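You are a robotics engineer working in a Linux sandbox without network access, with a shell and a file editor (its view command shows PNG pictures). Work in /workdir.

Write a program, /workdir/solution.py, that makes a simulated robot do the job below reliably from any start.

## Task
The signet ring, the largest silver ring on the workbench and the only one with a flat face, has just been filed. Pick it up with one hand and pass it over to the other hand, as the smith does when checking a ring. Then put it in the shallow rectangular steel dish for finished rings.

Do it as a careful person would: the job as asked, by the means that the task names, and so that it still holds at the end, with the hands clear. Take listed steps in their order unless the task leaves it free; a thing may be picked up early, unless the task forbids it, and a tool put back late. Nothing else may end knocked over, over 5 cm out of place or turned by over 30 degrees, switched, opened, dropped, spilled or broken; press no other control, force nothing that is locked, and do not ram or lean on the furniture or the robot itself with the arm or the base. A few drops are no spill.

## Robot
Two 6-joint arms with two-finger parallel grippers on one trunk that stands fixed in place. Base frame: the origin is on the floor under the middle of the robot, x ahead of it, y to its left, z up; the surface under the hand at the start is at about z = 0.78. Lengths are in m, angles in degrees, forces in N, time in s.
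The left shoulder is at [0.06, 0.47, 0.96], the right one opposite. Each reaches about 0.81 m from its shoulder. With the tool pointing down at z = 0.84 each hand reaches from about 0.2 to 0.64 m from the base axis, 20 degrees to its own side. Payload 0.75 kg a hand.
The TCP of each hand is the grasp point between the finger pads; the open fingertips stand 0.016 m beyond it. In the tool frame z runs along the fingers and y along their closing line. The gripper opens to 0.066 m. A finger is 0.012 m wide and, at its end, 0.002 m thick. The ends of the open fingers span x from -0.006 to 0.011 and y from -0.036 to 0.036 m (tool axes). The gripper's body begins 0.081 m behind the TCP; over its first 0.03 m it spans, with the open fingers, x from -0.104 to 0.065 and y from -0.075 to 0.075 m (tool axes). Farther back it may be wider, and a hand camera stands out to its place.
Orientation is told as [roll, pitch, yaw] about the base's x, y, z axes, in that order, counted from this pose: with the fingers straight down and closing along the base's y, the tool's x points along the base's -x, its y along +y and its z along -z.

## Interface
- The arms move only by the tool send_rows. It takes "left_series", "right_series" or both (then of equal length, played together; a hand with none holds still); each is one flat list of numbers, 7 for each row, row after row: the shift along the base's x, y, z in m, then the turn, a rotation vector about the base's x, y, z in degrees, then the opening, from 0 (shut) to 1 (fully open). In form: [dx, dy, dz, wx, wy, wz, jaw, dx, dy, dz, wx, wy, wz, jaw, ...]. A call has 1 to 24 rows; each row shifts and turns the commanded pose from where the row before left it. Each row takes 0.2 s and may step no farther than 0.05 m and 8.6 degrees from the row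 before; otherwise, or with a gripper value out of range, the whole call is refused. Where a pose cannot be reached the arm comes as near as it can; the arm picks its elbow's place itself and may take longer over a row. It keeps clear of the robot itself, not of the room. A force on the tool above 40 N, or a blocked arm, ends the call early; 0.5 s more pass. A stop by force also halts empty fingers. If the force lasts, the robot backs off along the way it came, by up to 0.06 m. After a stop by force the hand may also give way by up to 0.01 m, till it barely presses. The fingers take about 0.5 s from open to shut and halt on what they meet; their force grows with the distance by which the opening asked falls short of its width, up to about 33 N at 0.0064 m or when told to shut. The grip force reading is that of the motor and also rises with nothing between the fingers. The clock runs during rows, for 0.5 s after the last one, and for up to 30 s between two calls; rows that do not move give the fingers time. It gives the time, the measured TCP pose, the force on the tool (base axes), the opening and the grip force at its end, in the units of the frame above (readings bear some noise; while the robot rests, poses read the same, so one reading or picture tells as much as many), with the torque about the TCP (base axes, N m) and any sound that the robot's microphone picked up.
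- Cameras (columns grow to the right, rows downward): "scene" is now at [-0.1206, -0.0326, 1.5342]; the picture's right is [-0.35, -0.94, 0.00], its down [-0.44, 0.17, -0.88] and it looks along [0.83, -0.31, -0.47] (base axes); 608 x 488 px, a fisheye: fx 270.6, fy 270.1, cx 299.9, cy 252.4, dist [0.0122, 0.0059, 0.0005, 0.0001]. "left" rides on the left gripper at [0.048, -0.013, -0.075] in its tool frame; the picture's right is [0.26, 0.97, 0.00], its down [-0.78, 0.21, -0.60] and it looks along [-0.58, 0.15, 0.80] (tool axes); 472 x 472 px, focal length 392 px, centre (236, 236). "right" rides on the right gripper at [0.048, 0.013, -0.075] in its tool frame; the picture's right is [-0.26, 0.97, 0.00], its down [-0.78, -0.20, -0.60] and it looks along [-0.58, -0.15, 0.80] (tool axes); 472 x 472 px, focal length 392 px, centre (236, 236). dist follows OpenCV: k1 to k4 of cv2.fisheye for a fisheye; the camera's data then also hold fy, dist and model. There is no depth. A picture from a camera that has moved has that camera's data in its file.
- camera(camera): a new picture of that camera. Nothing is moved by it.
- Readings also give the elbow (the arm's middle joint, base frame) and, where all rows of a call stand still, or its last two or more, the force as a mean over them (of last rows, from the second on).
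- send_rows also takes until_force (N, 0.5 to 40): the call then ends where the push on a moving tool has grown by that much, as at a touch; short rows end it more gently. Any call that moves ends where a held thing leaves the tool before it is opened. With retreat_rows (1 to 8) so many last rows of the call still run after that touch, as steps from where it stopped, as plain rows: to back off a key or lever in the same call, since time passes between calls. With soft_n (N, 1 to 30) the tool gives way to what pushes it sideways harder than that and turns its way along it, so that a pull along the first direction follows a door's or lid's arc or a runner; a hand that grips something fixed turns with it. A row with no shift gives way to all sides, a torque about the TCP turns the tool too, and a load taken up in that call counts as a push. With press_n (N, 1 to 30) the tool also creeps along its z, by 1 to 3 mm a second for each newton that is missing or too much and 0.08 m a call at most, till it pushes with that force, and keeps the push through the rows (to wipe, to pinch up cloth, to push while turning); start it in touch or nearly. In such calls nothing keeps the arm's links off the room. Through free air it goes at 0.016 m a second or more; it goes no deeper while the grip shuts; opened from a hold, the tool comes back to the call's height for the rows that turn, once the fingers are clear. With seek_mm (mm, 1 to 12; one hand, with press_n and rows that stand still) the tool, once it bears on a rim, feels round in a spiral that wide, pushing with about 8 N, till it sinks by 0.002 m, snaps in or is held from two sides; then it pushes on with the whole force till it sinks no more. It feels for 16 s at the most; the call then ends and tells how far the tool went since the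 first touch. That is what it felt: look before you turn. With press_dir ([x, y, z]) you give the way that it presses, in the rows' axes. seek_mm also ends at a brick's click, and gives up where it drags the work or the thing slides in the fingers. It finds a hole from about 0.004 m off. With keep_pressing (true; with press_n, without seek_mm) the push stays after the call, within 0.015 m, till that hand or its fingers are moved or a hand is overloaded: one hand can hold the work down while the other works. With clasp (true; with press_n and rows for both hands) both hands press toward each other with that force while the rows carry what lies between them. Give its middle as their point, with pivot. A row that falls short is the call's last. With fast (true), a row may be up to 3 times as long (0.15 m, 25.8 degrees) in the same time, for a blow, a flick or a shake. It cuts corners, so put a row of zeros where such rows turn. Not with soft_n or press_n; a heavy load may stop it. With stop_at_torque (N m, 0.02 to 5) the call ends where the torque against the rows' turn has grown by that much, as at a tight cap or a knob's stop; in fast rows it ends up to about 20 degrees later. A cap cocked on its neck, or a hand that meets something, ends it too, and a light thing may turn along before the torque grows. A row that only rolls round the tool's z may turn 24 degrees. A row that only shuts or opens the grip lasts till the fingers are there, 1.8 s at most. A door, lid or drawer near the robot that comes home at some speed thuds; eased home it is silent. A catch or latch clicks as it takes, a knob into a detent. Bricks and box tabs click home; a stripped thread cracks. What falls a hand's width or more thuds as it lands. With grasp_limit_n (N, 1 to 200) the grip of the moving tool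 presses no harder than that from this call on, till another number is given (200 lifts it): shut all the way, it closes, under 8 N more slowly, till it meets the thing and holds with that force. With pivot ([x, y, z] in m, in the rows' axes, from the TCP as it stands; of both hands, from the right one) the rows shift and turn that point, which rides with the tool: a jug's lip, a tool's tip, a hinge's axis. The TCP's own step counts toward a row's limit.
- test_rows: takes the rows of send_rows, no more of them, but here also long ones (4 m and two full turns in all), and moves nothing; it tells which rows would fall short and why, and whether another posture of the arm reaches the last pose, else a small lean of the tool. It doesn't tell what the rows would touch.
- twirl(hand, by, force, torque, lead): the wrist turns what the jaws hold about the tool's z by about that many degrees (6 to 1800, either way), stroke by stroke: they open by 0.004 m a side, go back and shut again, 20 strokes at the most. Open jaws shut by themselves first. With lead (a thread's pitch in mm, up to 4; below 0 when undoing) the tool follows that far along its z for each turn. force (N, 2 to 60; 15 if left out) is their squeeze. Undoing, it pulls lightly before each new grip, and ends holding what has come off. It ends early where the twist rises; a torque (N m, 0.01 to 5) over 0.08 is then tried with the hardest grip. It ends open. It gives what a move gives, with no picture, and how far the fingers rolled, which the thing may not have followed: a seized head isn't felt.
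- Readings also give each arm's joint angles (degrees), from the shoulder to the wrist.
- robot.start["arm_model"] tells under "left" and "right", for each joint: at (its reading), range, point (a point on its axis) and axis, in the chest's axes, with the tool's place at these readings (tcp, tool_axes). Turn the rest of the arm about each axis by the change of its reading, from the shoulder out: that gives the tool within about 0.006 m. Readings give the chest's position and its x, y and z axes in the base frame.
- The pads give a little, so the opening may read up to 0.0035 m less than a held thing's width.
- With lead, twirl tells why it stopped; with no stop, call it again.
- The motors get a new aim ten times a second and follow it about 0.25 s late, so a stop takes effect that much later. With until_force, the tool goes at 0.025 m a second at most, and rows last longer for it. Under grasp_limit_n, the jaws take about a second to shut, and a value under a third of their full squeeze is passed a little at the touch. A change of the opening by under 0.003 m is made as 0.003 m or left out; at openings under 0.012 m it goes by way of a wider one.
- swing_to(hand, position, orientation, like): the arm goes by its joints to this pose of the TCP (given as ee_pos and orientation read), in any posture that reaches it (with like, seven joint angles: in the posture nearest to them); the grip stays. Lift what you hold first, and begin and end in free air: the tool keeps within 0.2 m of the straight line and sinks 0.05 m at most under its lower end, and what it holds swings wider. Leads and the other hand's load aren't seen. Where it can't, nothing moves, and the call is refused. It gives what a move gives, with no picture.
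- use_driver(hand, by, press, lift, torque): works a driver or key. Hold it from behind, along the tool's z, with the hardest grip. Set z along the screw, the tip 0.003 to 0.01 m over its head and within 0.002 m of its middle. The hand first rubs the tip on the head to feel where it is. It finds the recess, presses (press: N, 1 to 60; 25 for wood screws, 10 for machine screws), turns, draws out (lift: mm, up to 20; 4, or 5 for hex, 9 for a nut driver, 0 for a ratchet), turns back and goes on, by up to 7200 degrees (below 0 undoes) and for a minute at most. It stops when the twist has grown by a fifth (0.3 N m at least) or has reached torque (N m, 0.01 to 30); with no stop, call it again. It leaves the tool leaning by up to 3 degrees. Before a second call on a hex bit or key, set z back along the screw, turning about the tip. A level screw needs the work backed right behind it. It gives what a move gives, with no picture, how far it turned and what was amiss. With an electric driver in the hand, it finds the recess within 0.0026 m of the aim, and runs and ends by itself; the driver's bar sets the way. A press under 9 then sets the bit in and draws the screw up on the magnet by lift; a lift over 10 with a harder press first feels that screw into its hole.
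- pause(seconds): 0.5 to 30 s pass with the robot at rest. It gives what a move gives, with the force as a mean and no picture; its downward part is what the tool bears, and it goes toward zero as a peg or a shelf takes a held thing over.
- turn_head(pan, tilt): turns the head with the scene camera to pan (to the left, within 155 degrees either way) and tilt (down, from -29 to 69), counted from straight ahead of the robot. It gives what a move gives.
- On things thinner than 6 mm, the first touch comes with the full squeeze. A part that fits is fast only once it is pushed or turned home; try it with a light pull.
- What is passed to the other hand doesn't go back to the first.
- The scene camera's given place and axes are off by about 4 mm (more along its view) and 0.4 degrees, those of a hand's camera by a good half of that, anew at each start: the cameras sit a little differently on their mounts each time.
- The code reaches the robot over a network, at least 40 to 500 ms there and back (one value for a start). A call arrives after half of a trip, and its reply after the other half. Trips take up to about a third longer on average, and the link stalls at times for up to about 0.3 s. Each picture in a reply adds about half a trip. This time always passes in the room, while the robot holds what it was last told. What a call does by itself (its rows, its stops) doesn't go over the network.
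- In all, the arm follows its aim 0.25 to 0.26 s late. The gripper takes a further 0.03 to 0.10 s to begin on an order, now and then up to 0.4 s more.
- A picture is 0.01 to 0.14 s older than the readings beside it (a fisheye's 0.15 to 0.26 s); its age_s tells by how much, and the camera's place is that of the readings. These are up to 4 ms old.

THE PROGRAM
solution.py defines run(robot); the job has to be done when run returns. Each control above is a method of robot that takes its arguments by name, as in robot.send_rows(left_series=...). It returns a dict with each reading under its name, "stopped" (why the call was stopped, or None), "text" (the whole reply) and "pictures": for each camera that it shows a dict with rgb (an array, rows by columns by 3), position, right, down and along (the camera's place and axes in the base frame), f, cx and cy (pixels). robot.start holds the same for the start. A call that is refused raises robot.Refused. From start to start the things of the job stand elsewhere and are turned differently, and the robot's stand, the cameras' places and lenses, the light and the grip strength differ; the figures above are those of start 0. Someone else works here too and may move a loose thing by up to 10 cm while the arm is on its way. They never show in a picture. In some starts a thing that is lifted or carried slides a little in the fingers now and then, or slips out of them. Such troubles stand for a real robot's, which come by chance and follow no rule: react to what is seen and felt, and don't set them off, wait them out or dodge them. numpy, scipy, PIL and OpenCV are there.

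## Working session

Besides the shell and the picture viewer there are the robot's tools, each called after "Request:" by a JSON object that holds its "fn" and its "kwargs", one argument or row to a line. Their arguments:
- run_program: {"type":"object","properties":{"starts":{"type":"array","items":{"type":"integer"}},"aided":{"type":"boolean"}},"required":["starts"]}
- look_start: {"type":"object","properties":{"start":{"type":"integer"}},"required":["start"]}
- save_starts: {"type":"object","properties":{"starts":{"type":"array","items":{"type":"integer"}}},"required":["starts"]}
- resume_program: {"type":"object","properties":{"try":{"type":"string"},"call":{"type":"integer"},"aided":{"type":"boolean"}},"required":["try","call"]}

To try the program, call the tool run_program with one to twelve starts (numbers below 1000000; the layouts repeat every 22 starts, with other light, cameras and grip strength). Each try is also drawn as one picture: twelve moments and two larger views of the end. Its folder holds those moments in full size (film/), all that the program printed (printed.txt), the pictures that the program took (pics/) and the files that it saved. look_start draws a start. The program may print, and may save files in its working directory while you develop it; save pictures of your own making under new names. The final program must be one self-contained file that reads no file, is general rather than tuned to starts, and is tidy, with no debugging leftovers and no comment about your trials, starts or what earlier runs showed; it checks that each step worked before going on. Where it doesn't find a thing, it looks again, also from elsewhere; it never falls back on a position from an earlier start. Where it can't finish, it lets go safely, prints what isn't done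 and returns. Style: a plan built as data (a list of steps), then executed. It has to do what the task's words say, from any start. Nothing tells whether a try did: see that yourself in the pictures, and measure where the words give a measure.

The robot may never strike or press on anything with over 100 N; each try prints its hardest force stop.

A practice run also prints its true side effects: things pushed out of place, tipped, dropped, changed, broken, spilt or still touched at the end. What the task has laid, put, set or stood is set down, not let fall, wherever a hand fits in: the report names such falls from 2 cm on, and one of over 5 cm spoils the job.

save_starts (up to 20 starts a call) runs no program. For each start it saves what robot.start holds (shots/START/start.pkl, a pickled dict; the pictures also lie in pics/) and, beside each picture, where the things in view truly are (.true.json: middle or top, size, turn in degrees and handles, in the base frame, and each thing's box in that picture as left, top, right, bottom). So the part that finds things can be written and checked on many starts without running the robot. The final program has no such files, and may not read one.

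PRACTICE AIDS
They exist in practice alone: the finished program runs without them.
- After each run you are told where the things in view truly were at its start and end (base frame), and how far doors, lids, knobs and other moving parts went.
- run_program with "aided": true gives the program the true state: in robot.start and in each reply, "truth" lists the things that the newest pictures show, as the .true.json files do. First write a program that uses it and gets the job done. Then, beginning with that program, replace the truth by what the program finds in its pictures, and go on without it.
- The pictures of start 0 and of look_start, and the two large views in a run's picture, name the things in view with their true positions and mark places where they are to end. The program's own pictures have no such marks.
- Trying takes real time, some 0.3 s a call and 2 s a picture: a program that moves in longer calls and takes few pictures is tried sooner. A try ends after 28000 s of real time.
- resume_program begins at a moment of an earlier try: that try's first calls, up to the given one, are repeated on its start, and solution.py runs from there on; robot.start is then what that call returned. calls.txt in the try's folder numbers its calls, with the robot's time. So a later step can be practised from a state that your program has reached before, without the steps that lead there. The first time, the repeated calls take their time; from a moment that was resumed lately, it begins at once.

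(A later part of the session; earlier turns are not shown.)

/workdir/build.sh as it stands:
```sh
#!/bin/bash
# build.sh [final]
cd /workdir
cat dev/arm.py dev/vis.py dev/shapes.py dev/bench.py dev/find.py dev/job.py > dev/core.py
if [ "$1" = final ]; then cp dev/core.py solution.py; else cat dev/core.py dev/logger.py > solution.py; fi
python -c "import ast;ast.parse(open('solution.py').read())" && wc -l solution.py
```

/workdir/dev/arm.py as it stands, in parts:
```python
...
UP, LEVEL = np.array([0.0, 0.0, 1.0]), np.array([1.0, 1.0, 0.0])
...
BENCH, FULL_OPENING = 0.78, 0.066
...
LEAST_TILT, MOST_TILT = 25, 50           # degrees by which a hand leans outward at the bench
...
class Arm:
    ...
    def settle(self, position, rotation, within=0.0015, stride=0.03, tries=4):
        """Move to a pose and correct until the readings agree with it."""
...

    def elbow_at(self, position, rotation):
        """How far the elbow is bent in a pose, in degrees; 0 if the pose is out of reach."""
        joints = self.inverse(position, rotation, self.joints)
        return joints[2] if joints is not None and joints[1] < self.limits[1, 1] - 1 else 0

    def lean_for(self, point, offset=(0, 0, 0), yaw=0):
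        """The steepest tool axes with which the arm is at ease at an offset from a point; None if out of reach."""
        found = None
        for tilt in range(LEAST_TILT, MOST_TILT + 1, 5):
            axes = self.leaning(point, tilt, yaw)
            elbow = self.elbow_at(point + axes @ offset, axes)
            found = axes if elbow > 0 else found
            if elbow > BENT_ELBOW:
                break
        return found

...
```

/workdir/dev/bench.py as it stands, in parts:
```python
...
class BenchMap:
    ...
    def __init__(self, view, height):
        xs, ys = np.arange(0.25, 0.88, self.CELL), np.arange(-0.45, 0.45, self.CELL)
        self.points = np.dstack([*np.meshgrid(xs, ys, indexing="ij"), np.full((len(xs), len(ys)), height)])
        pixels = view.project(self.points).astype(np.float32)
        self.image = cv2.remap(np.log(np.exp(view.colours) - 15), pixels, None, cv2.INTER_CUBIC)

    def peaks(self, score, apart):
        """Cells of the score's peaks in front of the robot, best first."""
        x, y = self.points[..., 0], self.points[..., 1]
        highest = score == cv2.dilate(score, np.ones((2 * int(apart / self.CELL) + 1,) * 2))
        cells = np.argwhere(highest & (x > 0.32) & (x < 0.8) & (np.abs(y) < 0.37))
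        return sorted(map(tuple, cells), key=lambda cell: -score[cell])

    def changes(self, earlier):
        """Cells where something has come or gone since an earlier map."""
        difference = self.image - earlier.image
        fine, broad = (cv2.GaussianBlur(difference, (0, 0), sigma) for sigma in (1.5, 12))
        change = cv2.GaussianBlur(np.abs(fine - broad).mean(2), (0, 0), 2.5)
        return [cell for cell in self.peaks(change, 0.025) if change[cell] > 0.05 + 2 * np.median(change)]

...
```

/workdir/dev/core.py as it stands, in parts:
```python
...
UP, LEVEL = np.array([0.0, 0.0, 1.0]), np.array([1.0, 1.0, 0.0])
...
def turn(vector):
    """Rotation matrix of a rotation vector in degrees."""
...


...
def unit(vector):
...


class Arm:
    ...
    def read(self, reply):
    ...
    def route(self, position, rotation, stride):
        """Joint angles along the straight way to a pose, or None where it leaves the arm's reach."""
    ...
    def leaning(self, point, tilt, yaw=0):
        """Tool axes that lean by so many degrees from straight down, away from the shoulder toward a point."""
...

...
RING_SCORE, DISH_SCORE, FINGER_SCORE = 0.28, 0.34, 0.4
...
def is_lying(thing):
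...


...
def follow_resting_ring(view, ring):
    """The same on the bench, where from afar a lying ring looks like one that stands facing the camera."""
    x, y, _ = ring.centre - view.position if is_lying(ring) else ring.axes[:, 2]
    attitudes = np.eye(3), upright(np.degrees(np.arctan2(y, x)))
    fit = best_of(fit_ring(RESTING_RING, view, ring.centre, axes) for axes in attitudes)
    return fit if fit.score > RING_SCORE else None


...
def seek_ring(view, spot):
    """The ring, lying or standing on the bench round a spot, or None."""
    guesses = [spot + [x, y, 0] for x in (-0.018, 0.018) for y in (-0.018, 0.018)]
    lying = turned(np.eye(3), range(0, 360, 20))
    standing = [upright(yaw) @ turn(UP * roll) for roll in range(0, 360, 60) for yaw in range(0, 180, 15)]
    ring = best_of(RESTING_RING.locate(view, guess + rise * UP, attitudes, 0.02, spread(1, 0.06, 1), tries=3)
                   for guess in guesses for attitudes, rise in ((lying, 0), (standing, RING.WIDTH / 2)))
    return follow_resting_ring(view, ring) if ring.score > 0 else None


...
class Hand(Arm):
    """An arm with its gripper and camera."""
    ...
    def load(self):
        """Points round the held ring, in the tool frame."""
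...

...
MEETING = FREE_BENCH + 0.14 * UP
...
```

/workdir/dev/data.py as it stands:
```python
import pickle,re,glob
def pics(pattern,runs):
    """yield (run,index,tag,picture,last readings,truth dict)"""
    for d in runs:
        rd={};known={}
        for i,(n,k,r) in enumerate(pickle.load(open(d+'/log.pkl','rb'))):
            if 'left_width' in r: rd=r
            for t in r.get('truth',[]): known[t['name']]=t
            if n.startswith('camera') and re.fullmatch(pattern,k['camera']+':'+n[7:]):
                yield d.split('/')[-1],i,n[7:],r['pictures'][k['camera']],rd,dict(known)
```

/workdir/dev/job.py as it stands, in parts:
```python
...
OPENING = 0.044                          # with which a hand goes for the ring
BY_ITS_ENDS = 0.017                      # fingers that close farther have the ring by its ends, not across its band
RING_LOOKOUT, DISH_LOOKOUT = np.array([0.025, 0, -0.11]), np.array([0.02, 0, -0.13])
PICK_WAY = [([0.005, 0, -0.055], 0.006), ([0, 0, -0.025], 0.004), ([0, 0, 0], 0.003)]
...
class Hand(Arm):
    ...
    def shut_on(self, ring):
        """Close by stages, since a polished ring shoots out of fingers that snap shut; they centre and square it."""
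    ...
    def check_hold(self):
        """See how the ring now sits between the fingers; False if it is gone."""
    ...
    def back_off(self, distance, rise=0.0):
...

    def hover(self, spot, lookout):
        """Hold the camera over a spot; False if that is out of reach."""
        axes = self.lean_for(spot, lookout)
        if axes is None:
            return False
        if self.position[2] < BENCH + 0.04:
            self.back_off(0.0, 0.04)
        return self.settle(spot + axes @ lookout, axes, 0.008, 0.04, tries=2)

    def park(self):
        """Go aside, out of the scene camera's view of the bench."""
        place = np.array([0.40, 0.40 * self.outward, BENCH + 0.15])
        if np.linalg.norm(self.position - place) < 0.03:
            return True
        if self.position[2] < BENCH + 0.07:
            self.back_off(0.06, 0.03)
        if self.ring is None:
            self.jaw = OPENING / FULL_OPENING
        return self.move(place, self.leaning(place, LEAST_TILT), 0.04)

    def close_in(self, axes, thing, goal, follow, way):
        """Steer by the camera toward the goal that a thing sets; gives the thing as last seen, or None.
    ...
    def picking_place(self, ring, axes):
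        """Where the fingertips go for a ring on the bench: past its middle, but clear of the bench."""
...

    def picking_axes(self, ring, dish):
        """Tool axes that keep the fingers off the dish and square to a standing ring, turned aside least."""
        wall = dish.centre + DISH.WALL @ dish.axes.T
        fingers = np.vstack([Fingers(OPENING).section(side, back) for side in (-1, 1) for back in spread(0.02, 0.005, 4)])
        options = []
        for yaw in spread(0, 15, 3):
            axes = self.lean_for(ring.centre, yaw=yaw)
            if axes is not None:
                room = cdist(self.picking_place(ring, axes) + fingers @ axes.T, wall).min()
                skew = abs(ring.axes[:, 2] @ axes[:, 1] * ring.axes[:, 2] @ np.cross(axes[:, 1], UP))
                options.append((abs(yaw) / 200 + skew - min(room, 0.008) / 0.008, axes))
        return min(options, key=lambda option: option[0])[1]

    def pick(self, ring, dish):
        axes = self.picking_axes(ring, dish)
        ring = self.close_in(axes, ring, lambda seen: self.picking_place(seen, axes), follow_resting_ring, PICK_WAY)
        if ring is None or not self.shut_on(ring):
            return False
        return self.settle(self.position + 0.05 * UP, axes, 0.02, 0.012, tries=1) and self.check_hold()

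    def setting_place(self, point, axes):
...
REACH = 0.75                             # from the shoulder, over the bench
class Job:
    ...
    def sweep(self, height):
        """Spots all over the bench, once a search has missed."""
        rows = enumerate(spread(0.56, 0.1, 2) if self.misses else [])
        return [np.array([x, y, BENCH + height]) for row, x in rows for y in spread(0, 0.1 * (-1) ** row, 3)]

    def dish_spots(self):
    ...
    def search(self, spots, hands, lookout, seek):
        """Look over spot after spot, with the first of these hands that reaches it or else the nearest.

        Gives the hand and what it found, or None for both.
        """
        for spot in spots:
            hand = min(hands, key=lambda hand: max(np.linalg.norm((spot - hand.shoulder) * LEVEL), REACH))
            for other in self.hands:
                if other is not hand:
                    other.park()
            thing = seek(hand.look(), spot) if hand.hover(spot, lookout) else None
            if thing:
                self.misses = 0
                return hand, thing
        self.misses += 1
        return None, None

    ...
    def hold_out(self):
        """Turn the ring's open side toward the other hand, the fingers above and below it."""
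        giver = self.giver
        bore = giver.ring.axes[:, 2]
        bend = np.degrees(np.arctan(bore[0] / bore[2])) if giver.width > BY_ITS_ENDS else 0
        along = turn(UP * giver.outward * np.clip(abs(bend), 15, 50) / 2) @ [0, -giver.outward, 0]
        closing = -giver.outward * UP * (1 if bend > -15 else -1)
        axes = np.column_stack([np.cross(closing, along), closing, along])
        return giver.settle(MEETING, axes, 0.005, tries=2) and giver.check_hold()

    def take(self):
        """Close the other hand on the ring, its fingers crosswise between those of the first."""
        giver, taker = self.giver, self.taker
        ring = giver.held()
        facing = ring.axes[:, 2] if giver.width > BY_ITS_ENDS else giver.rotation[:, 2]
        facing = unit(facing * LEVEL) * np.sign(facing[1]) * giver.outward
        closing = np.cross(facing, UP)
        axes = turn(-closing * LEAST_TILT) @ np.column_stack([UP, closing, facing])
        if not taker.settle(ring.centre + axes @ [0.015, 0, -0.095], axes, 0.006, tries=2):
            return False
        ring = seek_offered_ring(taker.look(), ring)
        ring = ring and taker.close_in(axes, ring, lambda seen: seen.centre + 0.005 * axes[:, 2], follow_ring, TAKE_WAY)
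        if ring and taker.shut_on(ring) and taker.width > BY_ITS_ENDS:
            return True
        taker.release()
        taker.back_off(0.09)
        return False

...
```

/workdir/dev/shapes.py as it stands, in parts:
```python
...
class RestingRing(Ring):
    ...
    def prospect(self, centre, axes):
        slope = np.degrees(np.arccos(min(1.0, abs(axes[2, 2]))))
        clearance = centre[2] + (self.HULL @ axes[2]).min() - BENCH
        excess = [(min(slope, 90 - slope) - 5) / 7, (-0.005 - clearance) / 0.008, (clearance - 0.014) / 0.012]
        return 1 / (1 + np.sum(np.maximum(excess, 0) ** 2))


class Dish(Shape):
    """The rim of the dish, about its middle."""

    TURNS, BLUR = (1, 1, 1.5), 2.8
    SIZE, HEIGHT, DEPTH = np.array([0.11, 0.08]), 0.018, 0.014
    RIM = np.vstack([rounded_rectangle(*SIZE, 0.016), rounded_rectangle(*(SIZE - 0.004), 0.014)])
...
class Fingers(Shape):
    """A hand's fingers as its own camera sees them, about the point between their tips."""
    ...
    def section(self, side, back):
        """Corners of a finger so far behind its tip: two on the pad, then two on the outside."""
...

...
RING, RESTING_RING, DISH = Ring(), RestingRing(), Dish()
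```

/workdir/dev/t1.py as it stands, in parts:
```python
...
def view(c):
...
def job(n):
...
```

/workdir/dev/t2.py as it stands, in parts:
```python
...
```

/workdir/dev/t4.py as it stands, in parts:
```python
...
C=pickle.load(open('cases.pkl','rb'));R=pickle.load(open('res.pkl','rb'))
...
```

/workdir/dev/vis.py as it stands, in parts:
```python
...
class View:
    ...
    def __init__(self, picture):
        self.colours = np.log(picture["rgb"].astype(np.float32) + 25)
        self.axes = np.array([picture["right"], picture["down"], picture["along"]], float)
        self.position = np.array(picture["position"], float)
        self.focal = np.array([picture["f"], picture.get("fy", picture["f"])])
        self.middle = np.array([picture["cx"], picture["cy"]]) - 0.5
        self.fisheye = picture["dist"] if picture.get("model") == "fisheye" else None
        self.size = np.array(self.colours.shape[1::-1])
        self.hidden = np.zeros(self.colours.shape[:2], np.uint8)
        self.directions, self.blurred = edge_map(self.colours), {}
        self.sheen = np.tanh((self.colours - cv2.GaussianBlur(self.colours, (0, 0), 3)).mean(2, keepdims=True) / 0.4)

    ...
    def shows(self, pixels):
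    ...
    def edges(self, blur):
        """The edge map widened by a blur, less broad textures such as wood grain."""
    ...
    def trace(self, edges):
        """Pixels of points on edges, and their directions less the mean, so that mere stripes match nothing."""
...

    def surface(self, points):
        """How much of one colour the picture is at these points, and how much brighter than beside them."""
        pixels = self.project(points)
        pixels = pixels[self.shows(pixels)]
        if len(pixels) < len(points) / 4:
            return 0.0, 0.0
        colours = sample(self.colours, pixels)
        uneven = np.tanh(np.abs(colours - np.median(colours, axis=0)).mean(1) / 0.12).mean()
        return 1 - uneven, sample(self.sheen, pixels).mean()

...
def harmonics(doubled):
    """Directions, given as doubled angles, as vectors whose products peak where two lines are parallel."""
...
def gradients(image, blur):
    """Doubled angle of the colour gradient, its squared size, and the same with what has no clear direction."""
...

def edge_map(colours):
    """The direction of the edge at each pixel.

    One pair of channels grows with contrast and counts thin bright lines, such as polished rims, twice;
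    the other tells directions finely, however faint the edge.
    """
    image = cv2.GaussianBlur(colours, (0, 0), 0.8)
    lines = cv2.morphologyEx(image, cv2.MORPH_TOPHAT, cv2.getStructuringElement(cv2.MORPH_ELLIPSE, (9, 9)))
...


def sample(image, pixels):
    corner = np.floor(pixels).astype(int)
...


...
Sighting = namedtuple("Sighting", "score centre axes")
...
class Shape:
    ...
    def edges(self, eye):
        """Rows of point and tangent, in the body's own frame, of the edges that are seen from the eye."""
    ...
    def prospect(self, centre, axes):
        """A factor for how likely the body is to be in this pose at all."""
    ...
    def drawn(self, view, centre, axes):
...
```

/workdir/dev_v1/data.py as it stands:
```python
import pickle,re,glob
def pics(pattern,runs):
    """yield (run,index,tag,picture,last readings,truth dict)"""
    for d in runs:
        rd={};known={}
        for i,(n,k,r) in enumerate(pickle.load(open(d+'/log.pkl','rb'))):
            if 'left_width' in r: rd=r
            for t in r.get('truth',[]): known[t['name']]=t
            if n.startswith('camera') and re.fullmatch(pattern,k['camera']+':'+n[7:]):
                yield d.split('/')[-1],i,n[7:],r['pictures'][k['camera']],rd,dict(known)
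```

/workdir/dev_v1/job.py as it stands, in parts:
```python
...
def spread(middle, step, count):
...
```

View /workdir/viz/a.png

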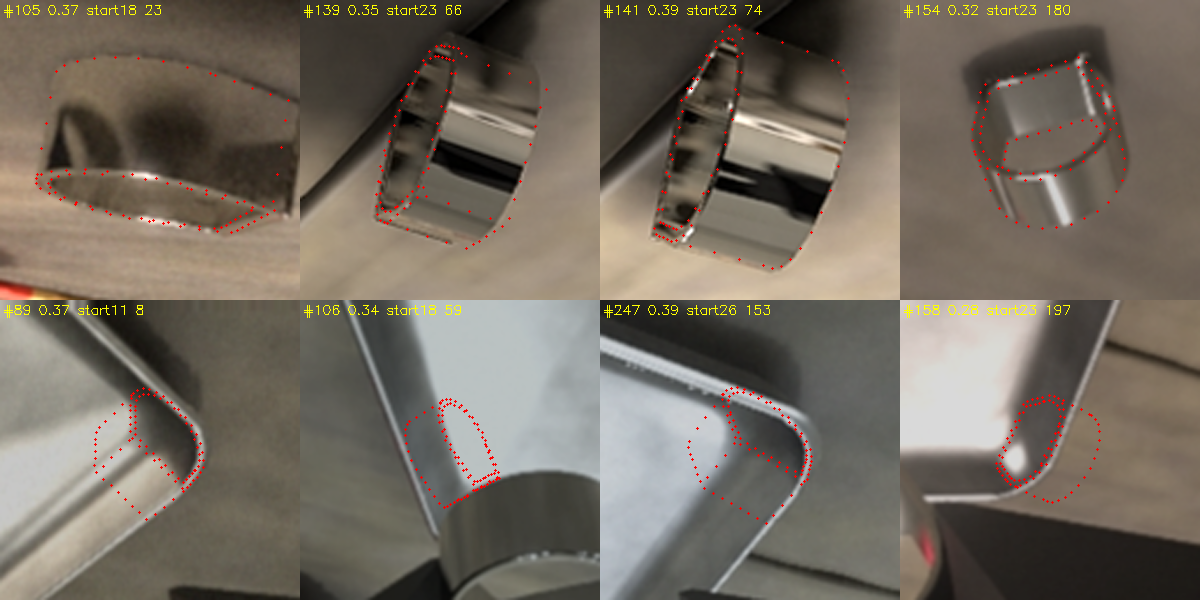

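```bash
cd /workdir && cat >> dev/t4.py <<'EOF'
print()
g=lambda k:np.maximum(np.array([f[k] for f in F]),1e-3)
sk=np.array([C[n]['fn'][:4]=='seek' for n in N]);ok=N!=265
for name,x in dict(dm=g('dm'),s_dm=(g('score')*g('dm'))**.5,w_dm=(g('wsum')*g('dm'))**.5,w_dm2=(g('wsum')*g('dm')**2)**(1/3),dm_low=(g('dm')+g('dmlow'))/2,w_low=(g('wsum')*g('dmlow'))**.5,w_dml=(g('wsum')*(g('dm')+g('dmlow'))/2)**.5).items():
    for lab,m in (('seek',sk),('foll',~sk&ok)):
        p=np.sort(x[Y&m]);q=np.sort(x[~Y&m])[::-1];print(f'{name:7s}',lab,'pos',p[[0,1,2,5,len(p)//2]],'neg',q[[0,1,2,5,len(q)//2]])
EOF
python dev/t4.py | tail -15
```

```text
dm      seek pos [0.46 0.48 0.49 0.52 0.63] neg [0.36 0.36 0.36 0.33 0.18]
dm      foll pos [0.32 0.42 0.45 0.46 0.66] neg [0.35 0.32 0.3  0.27 0.21]
s_dm    seek pos [0.43 0.43 0.44 0.46 0.57] neg [0.37 0.37 0.36 0.34 0.21]
s_dm    foll pos [0.34 0.38 0.41 0.43 0.59] neg [0.28 0.24 0.23 0.22 0.19]
w_dm    seek pos [0.42 0.42 0.42 0.44 0.56] neg [0.36 0.36 0.35 0.33 0.18]
w_dm    foll pos [0.29 0.35 0.37 0.4  0.58] neg [0.27 0.23 0.22 0.21 0.17]
w_dm2   seek pos [0.44 0.45 0.46 0.47 0.58] neg [0.36 0.36 0.35 0.32 0.18]
w_dm2   foll pos [0.3  0.37 0.4  0.43 0.61] neg [0.3  0.25 0.24 0.23 0.18]
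dm_low  seek pos [0.37 0.41 0.42 0.45 0.59] neg [0.25 0.24 0.23 0.21 0.1 ]
dm_low  foll pos [0.25 0.32 0.33 0.4  0.6 ] neg [0.2  0.19 0.18 0.16 0.11]
w_low   seek pos [0.36 0.36 0.38 0.39 0.53] neg [0.26 0.19 0.18 0.17 0.02]
w_low   foll pos [0.22 0.25 0.26 0.34 0.54] neg [0.12 0.11 0.1  0.07 0.01]
w_dml   seek pos [0.39 0.4  0.4  0.42 0.54] neg [0.28 0.28 0.27 0.25 0.13]
w_dml   foll pos [0.26 0.3  0.32 0.37 0.56] neg [0.21 0.18 0.18 0.15 0.12]
```

```bash
cd /workdir && python - <<'EOF'
def sub(path,a,b):
    s=open(path).read(); assert s.count(a)==1,(path,a,s.count(a)); open(path,'w').write(s.replace(a,b))
sub('dev/vis.py','''        self.directions, self.blurred = edge_map(self.colours), {}
''','''        self.directions, self.grain = edge_maps(self.colours)
        self.blurred = {}
''')
sub('dev/vis.py','''    def surface(self, points):
''','''    def support(self, edges):
        """How well the worse half of an outline runs along the picture's grain, whatever its contrast."""
        pixels, directions = self.trace(edges)
        seen, found = self.shows(pixels), np.zeros(len(pixels))
        found[seen] = np.sum(sample(self.grain, pixels[seen]) * directions[seen, :2], axis=1)
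        lengths = np.linalg.norm(np.cross(edges[:, 3:], unit(edges[0, :3] - self.position)), axis=1)
        eighths = np.floor(np.arctan2(*(pixels - pixels.mean(0)).T) * 4 / np.pi).astype(int) % 8
        means = np.bincount(eighths, lengths * found, 8) / (np.bincount(eighths, lengths, 8) + 1e-9)
        return np.sort(means)[:4].mean()

    def surface(self, points):
''')
s=open('dev/vis.py').read()
a=s.index('def edge_map(');b=s.index('def sample(')
s=s[:a]+'''def edge_maps(colours):
    """The direction of the edge at each pixel: in four channels for fitting, and in two, free of contrast, for checking.

    Of the four, one pair grows with contrast and counts thin bright lines, such as polished rims, twice;
    the other tells directions finely, however faint the edge.
    """
    image = cv2.GaussianBlur(colours, (0, 0), 0.8)
    lines = cv2.morphologyEx(image, cv2.MORPH_TOPHAT, cv2.getStructuringElement(cv2.MORPH_ELLIPSE, (9, 9)))
    layers = [gradients(layer, 0.1) for layer in (image, lines)]
    noise = np.median(layers[0][1]) + 1e-6
    strong = sum(harmonics(angle)[..., :2] * np.log1p(size / 4 / noise)[..., None] ** 0.7 for angle, size, _ in layers)
    angle, size, total = gradients(image, 1.0)
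    clear = (harmonics(angle) * (size / (total + 2 * noise))[..., None]).astype(np.float32)
    return np.dstack([0.3 * strong, 0.5 * clear[..., 2:]]).astype(np.float32), clear[..., :2]


'''+s[b:]
open('dev/vis.py','w').write(s)
sub('dev/shapes.py','''        return 1 / (1 + np.sum(np.maximum(excess, 0) ** 2))
''','''        return 1 / (1 + np.sum(np.maximum(excess, 0) ** 2))

    def refine(self, view, centre, axes):
        """Among clutter a few strong edges are not enough: the outline has to show all round."""
        score, centre, axes = super().refine(view, centre, axes)
        support = view.support(self.drawn(view, centre, axes)) * self.prospect(centre, axes)
        return Sighting(np.sqrt(max(score, 0) * max(support, 0)), centre, axes)
''')
sub('dev/find.py','''for axes in attitudes)
    return fit if fit.score > RING_SCORE else None''','''for axes in attitudes)
    return fit if fit.score > RING_SCORE * 0.6 else None''')
sub('dev/find.py','''    return follow_resting_ring(view, ring) if ring.score > 0 else None
''','''    ring = follow_resting_ring(view, ring) if ring.score > 0 else None
    return ring if ring and ring.score > RING_SCORE else None
''')
EOF
./build.sh; (python dev/t1.py && python dev/t2.py) > viz/t2.txt 2>&1 &
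cd /workdir; cat > dev/r2.py <<'EOF'
exec(open('dev/core.py').read())
import pickle
np.set_printoptions(precision=0,suppress=True,linewidth=200)
log=pickle.load(open('runs/020_start18/log.pkl','rb'))
class R: start=log[0][2]
for side in ('left',):
  a=Hand(R,side);o=a.outward;j0=a.joints.copy()
  for p,tilt,yaw in (([.41,.02,.84],25,-30),([.41,.02,.84],25,30),([.66,.12,.84],45,0),([.5,.25,.84],25,45),([.5,.25,.84],25,-45)):
    p=np.array(p)*[1,o,1];a.joints=j0;a.joints=a.route(np.array([.4,.4*o,.93]),a.leaning(np.array([.4,.4*o,.93]),25),.03)[-1];a.joints=a.route(p,a.leaning(p,tilt,yaw),.03)[-1]
    print(side,p*100,tilt,yaw,a.joints)
    for half,sg in ((12,1),(25,1),(25,-1),(0,1),(-12,1),(-25,1),(-32,1)):
        along=turn(UP*o*half)@[0,-o,0];cl=-o*UP*sg;ax=np.column_stack([np.cross(cl,along),cl,along])
        r=a.route(MEETING,ax,.03);print('   ',half,sg,None if r is None else (r[-1],'maxstep',np.abs(np.diff(r,axis=0)).max().round(),'minelbow',np.min(r,axis=0)[2].round()))
EOF
python dev/r2.py
```

```text
1122 solution.py
left [41.  2. 84.] 25 -30 [ 47.  36.  79.  20.  45. -47.]
    12 1 (array([ 35.,  43.,  95., 128.,  60., -58.]), 'maxstep', np.float64(6.0), 'minelbow', np.float64(79.0))
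    25 1 (array([ 40.,  39., 102., 149.,  56., -72.]), 'maxstep', np.float64(7.0), 'minelbow', np.float64(79.0))
    25 -1 None
    0 1 (array([ 32.,  47.,  84., 112.,  67., -46.]), 'maxstep', np.float64(6.0), 'minelbow', np.float64(75.0))
    -12 1 (array([ 30.,  54.,  70., 100.,  76., -35.]), 'maxstep', np.float64(6.0), 'minelbow', np.float64(66.0))
    -25 1 (array([ 29.,  65.,  47.,  91.,  87., -22.]), 'maxstep', np.float64(6.0), 'minelbow', np.float64(46.0))
    -32 1 None
left [41.  2. 84.] 25 30 [ 57.  36.  79. -20.  45.  47.]
    12 1 (array([ 35.,  43.,  95., 128.,  60., -58.]), 'maxstep', np.float64(17.0), 'minelbow', np.float64(79.0))
    25 1 (array([ 40.,  39., 102., 149.,  56., -72.]), 'maxstep', np.float64(25.0), 'minelbow', np.float64(79.0))
    25 -1 None
    0 1 (array([ 32.,  47.,  84., 112.,  67., -46.]), 'maxstep', np.float64(13.0), 'minelbow', np.float64(79.0))
    -12 1 (array([ 30.,  54.,  70., 100.,  76., -35.]), 'maxstep', np.float64(12.0), 'minelbow', np.float64(70.0))
    -25 1 (array([ 29.,  65.,  47.,  91.,  87., -22.]), 'maxstep', np.float64(11.0), 'minelbow', np.float64(47.0))
    -32 1 None
left [66. 12. 84.] 45 0 [30. 50. 63. -0. 23. -0.]
    12 1 (array([ 35.,  43.,  95., 128.,  60., -58.]), 'maxstep', np.float64(12.0), 'minelbow', np.float64(63.0))
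    25 1 (array([ 40.,  39., 102., 149.,  56., -72.]), 'maxstep', np.float64(14.0), 'minelbow', np.float64(63.0))
    25 -1 None
    0 1 (array([ 32.,  47.,  84., 112.,  67., -46.]), 'maxstep', np.float64(12.0), 'minelbow', np.float64(63.0))
    -12 1 (array([ 30.,  54.,  70., 100.,  76., -35.]), 'maxstep', np.float64(13.0), 'minelbow', np.float64(63.0))
    -25 1 (array([ 29.,  65.,  47.,  91.,  87., -22.]), 'maxstep', np.float64(12.0), 'minelbow', np.float64(47.0))
    -32 1 None
left [50. 25. 84.] 25 45 [ 35.  26.  98. -29.  44.  72.]
    12 1 (array([ 35.,  43.,  95., 128.,  60., -58.]), 'maxstep', np.float64(19.0), 'minelbow', np.float64(95.0))
    25 1 (array([ 40.,  39., 102., 149.,  56., -72.]), 'maxstep', np.float64(32.0), 'minelbow', np.float64(98.0))
    25 -1 None
    0 1 (array([ 32.,  47.,  84., 112.,  67., -46.]), 'maxstep', np.float64(14.0), 'minelbow', np.float64(84.0))
    -12 1 (array([ 30.,  54.,  70., 100.,  76., -35.]), 'maxstep', np.float64(11.0), 'minelbow', np.float64(70.0))
    -25 1 (array([ 29.,  65.,  47.,  91.,  87., -22.]), 'maxstep', np.float64(10.0), 'minelbow', np.float64(47.0))
    -32 1 None
left [50. 25. 84.] 25 -45 [ 18.  26.  98.  29.  44. -72.]
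    12 1 (array([ 35.,  43.,  95., 128.,  60., -58.]), 'maxstep', np.float64(7.0), 'minelbow', np.float64(91.0))
    25 1 (array([ 40.,  39., 102., 149.,  56., -72.]), 'maxstep', np.float64(8.0), 'minelbow', np.float64(95.0))
    25 -1 None
    0 1 (array([ 32.,  47.,  84., 112.,  67., -46.]), 'maxstep', np.float64(6.0), 'minelbow', np.float64(83.0))
    -12 1 (array([ 30.,  54.,  70., 100.,  76., -35.]), 'maxstep', np.float64(6.0), 'minelbow', np.float64(70.0))
    -25 1 (array([ 29.,  65.,  47.,  91.,  87., -22.]), 'maxstep', np.float64(6.0), 'minelbow', np.float64(47.0))
    -32 1 None
```

```bash
cd /workdir; cat > dev/r2.py <<'EOF'
exec(open('dev/core.py').read())
import pickle
np.set_printoptions(precision=0,suppress=True,linewidth=200)
log=pickle.load(open('runs/020_start18/log.pkl','rb'))
class R: start=log[0][2]
def go(a,p,ax,tag):
    r=a.route(p,ax,.03)
    if r is None: return tag+':NONE'
    a.joints=r[-1];return f'{tag}{r[-1]}s{np.abs(np.diff(r,axis=0)).max():.0f}'
for side in ('left','right'):
  a=Hand(R,side);o=a.outward;j0=a.joints.copy();P=np.array([.4,.47*o,.93])
  for p,tilt,yaw in (([.41,.02,.84],25,-30),([.41,.02,.84],25,30),([.66,.12,.84],45,0),([.5,.25,.84],25,45),([.5,.25,.84],25,-45)):
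    p=np.array(p)*[1,o,1];a.joints=j0;go(a,P,a.leaning(P,25),'');go(a,p,a.leaning(p,tilt,yaw*o),'')
    along=turn(UP*o*25)@[0,-o,0];mid=np.column_stack([-UP,np.cross(along,-UP),along]);cl=o*UP;ax=np.column_stack([np.cross(cl,along),cl,along])
    print(side,go(a,MEETING,mid,'mid'),go(a,MEETING,ax,'flip'),go(a,MEETING-.08*along,ax,'back'),go(a,P,a.leaning(P,25),'park'))
    if side=='right': break
EOF
python dev/r2.py
```

```text
left mid[  41.   38.  103.  150.   55. -162.]s18 flip:NONE back:NONE park[ -0. -14. 131.   0.  38.  -0.]s45
left mid:NONE flip:NONE back:NONE park[ -0. -14. 131.   0.  38.  -0.]s7
left mid[  41.   38.  103.  150.   55. -162.]s63 flip:NONE back:NONE park[ -0. -14. 131.   0.  38.  -0.]s45
left mid:NONE flip:NONE back:NONE park[ -0. -14. 131.   0.  38.  -0.]s12
left mid[  41.   38.  103.  150.   55. -162.]s14 flip:NONE back:NONE park[ -0. -14. 131.   0.  38.  -0.]s45
right mid[  41.   38.  103.  150.   55. -162.]s18 flip:NONE back:NONE park[  0. -14. 131.  -0.  38.  -0.]s45
```

```bash
cd /workdir; cat > dev/r2.py <<'EOF'
exec(open('dev/core.py').read())
import pickle
np.set_printoptions(precision=0,suppress=True,linewidth=200)
log=pickle.load(open('runs/020_start18/log.pkl','rb'))
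class R: start=log[0][2]
def go(a,p,ax,tag):
    r=a.route(p,ax,.03)
    if r is None: return tag+':NONE'
    a.joints=r[-1];return f'{tag}{r[-1]}s{np.abs(np.diff(r,axis=0)).max():.0f}'
g=Hand(R,'left');t=Hand(R,'right');jg=g.joints.copy();jt=t.joints.copy()
for x in (.47,.43):
  M=np.array([x,0,.92])
  for bend in (50,25,0,-40,-50):
    g.joints=jg;t.joints=jt;P=np.array([.4,.47,.93]);Q=P*[1,-1,1];go(g,P,g.leaning(P,25),'');go(t,Q,t.leaning(Q,25),'')
    p=np.array([.45,.03,.84]);go(g,p,g.leaning(p,50 if bend<0 else 25),'')
    along=turn(UP*bend/2)@[0,-1,0];ax=np.column_stack([np.cross(-UP,along),-UP,along]);f=turn(-UP*bend/2)@[0,1,0];cl=np.cross(f,UP);A=turn(-cl*25)@np.column_stack([UP,cl,f])
    print(x,bend,go(g,M,ax,'g'),go(g,M-.08*along,ax,'back'),go(g,P,g.leaning(P,25),'park')[-4:],'|',go(t,M+A@[.015,0,-.095],A,'look'),go(t,M,A,'take'),go(t,np.array([.56,-.14,.88]),t.leaning(np.array([.56,-.14,.88]),25),'dish')[-4:])
EOF
python dev/r2.py
```

```text
0.47 50 g[ 40.  39. 102. 149.  56. -72.]s12 back[ 35.  32. 120. 146.  66. -75.]s6 ]s13 | look[ 37.  13. 114. 107.  27.  58.]s10 take[ 42.  30.  98. 116.  24.  51.]s4 .]s9
0.47 25 g[ 35.  42.  95. 129.  60. -58.]s10 back[ 27.  36. 110. 124.  69. -62.]s5 .]s9 | look[ 30.  19. 105.  88.  42.  67.]s7 take[37. 33. 92. 95. 36. 65.]s4 .]s7
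0.47 0 g[ 32.  47.  84. 112.  67. -46.]s9 back[ 23.  42.  95. 107.  75. -50.]s4 .]s8 | look[25. 27. 91. 77. 57. 72.]s6 take[34. 38. 82. 81. 50. 71.]s3 .]s5
0.47 -40 g[ 29.  60.  57.  94.  82. -28.]s11 back[ 21.  59.  60.  90.  90. -29.]s3 .]s9 | look[23. 45. 58. 66. 82. 79.]s6 take[31. 51. 57. 69. 73. 77.]s3 .]s5
0.47 -50 g[ 29.  65.  47.  91.  87. -22.]s14 back[ 21.  65.  46.  88.  94. -22.]s3 ]s13 | look[23. 52. 45. 65. 89. 83.]s7 take[31. 56. 48. 67. 79. 80.]s3 NONE
0.43 50 g[ 44.  36. 110. 155.  58. -76.]s13 back[ 39.  29. 127. 152.  69. -79.]s6 ]s14 | look[ 41.   8. 121. 117.  25.  50.]s13 take[ 45.  26. 106. 129.  23.  40.]s4 ]s10
0.43 25 g[ 38.  39. 104. 134.  62. -64.]s10 back[ 30.  32. 118. 129.  71. -67.]s5 ]s10 | look[ 33.  13. 113.  94.  40.  63.]s8 take[ 40.  28. 100. 103.  34.  57.]s4 .]s8
0.43 0 g[ 34.  43.  94. 116.  67. -52.]s9 back[ 25.  38. 105. 110.  75. -56.]s4 .]s8 | look[ 28.  21. 101.  80.  55.  67.]s6 take[36. 33. 92. 87. 47. 65.]s3 .]s6
0.43 -40 g[ 31.  53.  72.  96.  81. -35.]s8 back[ 22.  52.  75.  91.  88. -37.]s3 .]s8 | look[24. 37. 73. 68. 78. 73.]s6 take[33. 44. 71. 72. 69. 71.]s3 .]s5
0.43 -50 g[ 31.  57.  64.  93.  85. -31.]s10 back[ 22.  56.  65.  89.  92. -32.]s3 .]s8 | look[24. 42. 64. 66. 84. 75.]s7 take[33. 47. 65. 69. 74. 73.]s3 .]s5
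```

```bash
cd /workdir && python - <<'EOF'
def sub(path,a,b):
    s=open(path).read(); assert s.count(a)==1,(path,a,s.count(a)); open(path,'w').write(s.replace(a,b))
sub('dev/arm.py','def lean_for(self, point, offset=(0, 0, 0), yaw=0):','def lean_for(self, point, offset=(0, 0, 0), yaw=0, least=LEAST_TILT):')
sub('dev/arm.py','range(LEAST_TILT, MOST_TILT + 1, 5)','range(least, MOST_TILT + 1, 5)')
sub('dev/arm.py','''    def elbow_at(self''','''    def distance(self, point):
        return np.linalg.norm((point - self.shoulder) * LEVEL)

    def elbow_at(self''')
sub('dev/bench.py','np.arange(-0.45, 0.45, self.CELL)','np.arange(-0.6, 0.6, self.CELL)')
sub('dev/bench.py','''    def peaks(self, score, apart):
        """Cells of the score's peaks in front of the robot, best first."""
''','''    def peaks(self, score, apart, nearest=0.32, aside=0.37):
        """Cells of the score's peaks in front of the robot, best first."""
''')
sub('dev/bench.py','(x > 0.32) & (x < 0.8) & (np.abs(y) < 0.37))','(x > nearest) & (np.abs(y) < aside) & (np.hypot(x, y) < 0.78))')
sub('dev/bench.py','self.peaks(change, 0.025)','self.peaks(change, 0.025, 0.27, 0.53)')
sub('dev/job.py','''        if self.position[2] < BENCH + 0.04:
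            self.back_off(0.0, 0.04)
        return self.settle(spot + axes @ lookout, axes, 0.008, 0.04, tries=2)
''','''        if self.position[2] < BENCH + 0.04:
            self.back_off(0.0, 0.04)
        return self.travel(spot + axes @ lookout, axes)
''')
sub('dev/job.py','''    def hover(self, spot, lookout):
''','''    def travel(self, position, axes):
        """Go to a pose in free air, by way of the parking place where there is no straight way."""
        if self.route(position, axes, 0.035) is None:
            self.park()
        return self.settle(position, axes, 0.006, 0.035, tries=2)

    def hover(self, spot, lookout):
''')
sub('dev/job.py','place = np.array([0.40, 0.40 * self.outward, BENCH + 0.15])','place = np.array([0.40, self.shoulder[1], BENCH + 0.15])')
sub('dev/job.py','''        """Tool axes that keep the fingers off the dish and square to a standing ring, turned aside least."""
        wall = dish.centre + DISH.WALL @ dish.axes.T
        fingers = np.vstack([Fingers(OPENING).section(side, back) for side in (-1, 1) for back in spread(0.02, 0.005, 4)])
        options = []
        for yaw in spread(0, 15, 3):
            axes = self.lean_for(ring.centre, yaw=yaw)
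            if axes is not None:
                room = cdist(self.picking_place(ring, axes) + fingers @ axes.T, wall).min()
                skew = abs(ring.axes[:, 2] @ axes[:, 1] * ring.axes[:, 2] @ np.cross(axes[:, 1], UP))
                options.append((abs(yaw) / 200 + skew - min(room, 0.008) / 0.008, axes))
        return min(options, key=lambda option: option[0])[1]
''','''        """Tool axes that keep the hand off the dish and square to a standing ring, turned aside least.

        The hand leans far for a ring that faces it, so as to be nearly along the bore as with a lying one.
        """
        wall, bore, options = dish.centre + DISH.WALL @ dish.axes.T, ring.axes[:, 2], []
        for yaw in spread(0, 15, 3):
            closing = self.leaning(ring.centre, 0, yaw)[:, 1]
            across, facing = abs(bore @ closing), abs(bore @ np.cross(closing, UP))
            axes = self.lean_for(ring.centre, yaw=yaw, least=MOST_TILT if facing > 0.5 else LEAST_TILT)
            if axes is not None:
                room = cdist(self.picking_place(ring, axes) + HAND_HULL @ axes.T, wall).min()
                options.append((abs(yaw) / 200 + across * facing - min(room, 0.008) / 0.008, axes))
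        return min(options, key=lambda option: option[0])[1] if options else self.rotation
''')
sub('dev/job.py','''RING_LOOKOUT, DISH_LOOKOUT =''','''HAND_HULL = np.vstack([Fingers(OPENING).section(side, back) for side in (-1, 1) for back in spread(0.03, 0.005, 6)]
                      + [[0.061, y, z] for y in spread(0, 0.015, 5) for z in (-0.085, -0.105, -0.125)])
RING_LOOKOUT, DISH_LOOKOUT =''')
sub('dev/job.py','''        rows = enumerate(spread(0.56, 0.1, 2) if self.misses else [])
        return [np.array([x, y, BENCH + height]) for row, x in rows for y in spread(0, 0.1 * (-1) ** row, 3)]
''','''        rows = enumerate(spread(0.52, 0.08, 2) if self.misses else [])
        return [np.array([x, y, BENCH + height]) for row, x in rows for y in spread(0, 0.08 * (-1) ** row, 4)]
''')
sub('dev/job.py','''            hand = min(hands, key=lambda hand: max(np.linalg.norm((spot - hand.shoulder) * LEVEL), REACH))
''','''            hand = min(hands, key=lambda hand: max(hand.distance(spot), REACH))
            if hand.distance(spot) > REACH + 0.03:
                continue
''')
sub('dev/job.py','''        along = turn(UP * giver.outward * np.clip(abs(bend), 15, 50) / 2) @ [0, -giver.outward, 0]
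        closing = -giver.outward * UP * (1 if bend > -15 else -1)
        axes = np.column_stack([np.cross(closing, along), closing, along])
        return giver.settle(MEETING, axes, 0.005, tries=2) and giver.check_hold()
''','''        along = turn(UP * giver.outward * np.clip(bend, -50, 50) / 2) @ [0, -giver.outward, 0]
        closing = -giver.outward * UP
        axes = np.column_stack([np.cross(closing, along), closing, along])
        place = MEETING + [0.12 * min(along[0], 0), 0, 0]      # nearer, for wrists that reach round from beyond it
        return giver.travel(place, axes) and giver.check_hold()
''')
sub('dev/job.py','''        if not taker.settle(ring.centre + axes @ [0.015, 0, -0.095], axes, 0.006, tries=2):
''','''        if not taker.travel(ring.centre + axes @ [0.015, 0, -0.095], axes):
''')
EOF
./build.sh; sleep 420; cat viz/t2.txt
```

```text
1138 solution.py
```

```bash
cd /workdir && python - <<'EOF'
def sub(path,a,b):
    s=open(path).read(); assert s.count(a)==1,(path,a,s.count(a)); open(path,'w').write(s.replace(a,b))
sub('dev/job.py','''        axes = self.picking_axes(ring, dish)
        ring = self.close_in(axes, ring, lambda seen: self.picking_place(seen, axes), follow_resting_ring, PICK_WAY)
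        if ring is None or not self.shut_on(ring):
            return False
        return self.settle(self.position + 0.05 * UP, axes, 0.02, 0.012, tries=1) and self.check_hold()
''','''        """Take the ring off the bench, starting afresh if from close by it rests otherwise than it seemed to."""
        for afresh in (False, True):
            if afresh:
                self.back_off(0.05)
            axes, lying = self.picking_axes(ring, dish), is_lying(ring)
            ring = self.close_in(axes, ring, lambda seen: self.picking_place(seen, axes), follow_resting_ring, PICK_WAY)
            if ring is None or is_lying(ring) == lying:
                break
        if ring is None or not self.shut_on(ring):
            return False
        return self.settle(self.position + 0.05 * UP, axes, 0.02, 0.012, tries=1) and self.check_hold()
''')
EOF
./build.sh; sleep 120; cat viz/t2.txt
```

```text
1144 solution.py
```

```bash
cd /workdir; for i in $(seq 50); do [ -s viz/t2.txt ] && break; sleep 10; done; cat viz/t2.txt; pgrep -fa t1.py | head -3
```

```text
('foll', 'hit', 'lie') 105 t 2.7 0.34#265 0.34#105 0.39#60 0.39#57 0.40#104 0.40#70 0.40#67 0.40#275 0.41#64 0.42#269 0.42#268 0.43#266
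('foll', 'hit', 'stand') 17 t 3.0 0.33#139 0.35#141 0.36#151 0.37#154 0.39#153 0.42#13 0.44#138 0.44#140 0.46#152 0.48#11 0.49#214 0.49#156
('foll', 'neg', 'lie') 14 t 2.3 0.18#28 0.16#29 0.16#23 0.15#197 0.14#204 0.13#27 0.07#15 0.04#40 0.04#131 0.04#260 0.04#54 0.03#74
('foll', 'neg', 'stand') 8 t 2.5 0.15#193 0.14#188 0.13#21 0.12#18 0.12#26 0.11#200 0.03#207 0.03#3
('seek', 'hit', 'lie') 49 t 7.2 0.39#261 0.40#273 0.41#267 0.43#264 0.43#270 0.44#258 0.44#65 0.44#102 0.44#76 0.45#142 0.46#132 0.46#55
('seek', 'hit', 'stand') 5 t 7.9 0.42#150 0.47#148 0.51#10 0.53#213 0.54#137
('seek', 'neg', 'lie') 49 t 7.9 0.33#71 0.32#254 0.30#80 0.25#248 0.24#256 0.23#52 0.23#239 0.22#195 0.22#30 0.22#217 0.22#247 0.22#108
('seek', 'neg', 'stand') 30 t 7.2 0.25#158 0.22#106 0.22#205 0.21#99 0.20#257 0.20#87 0.17#50 0.17#20 0.16#166 0.15#38 0.15#89 0.14#236
```

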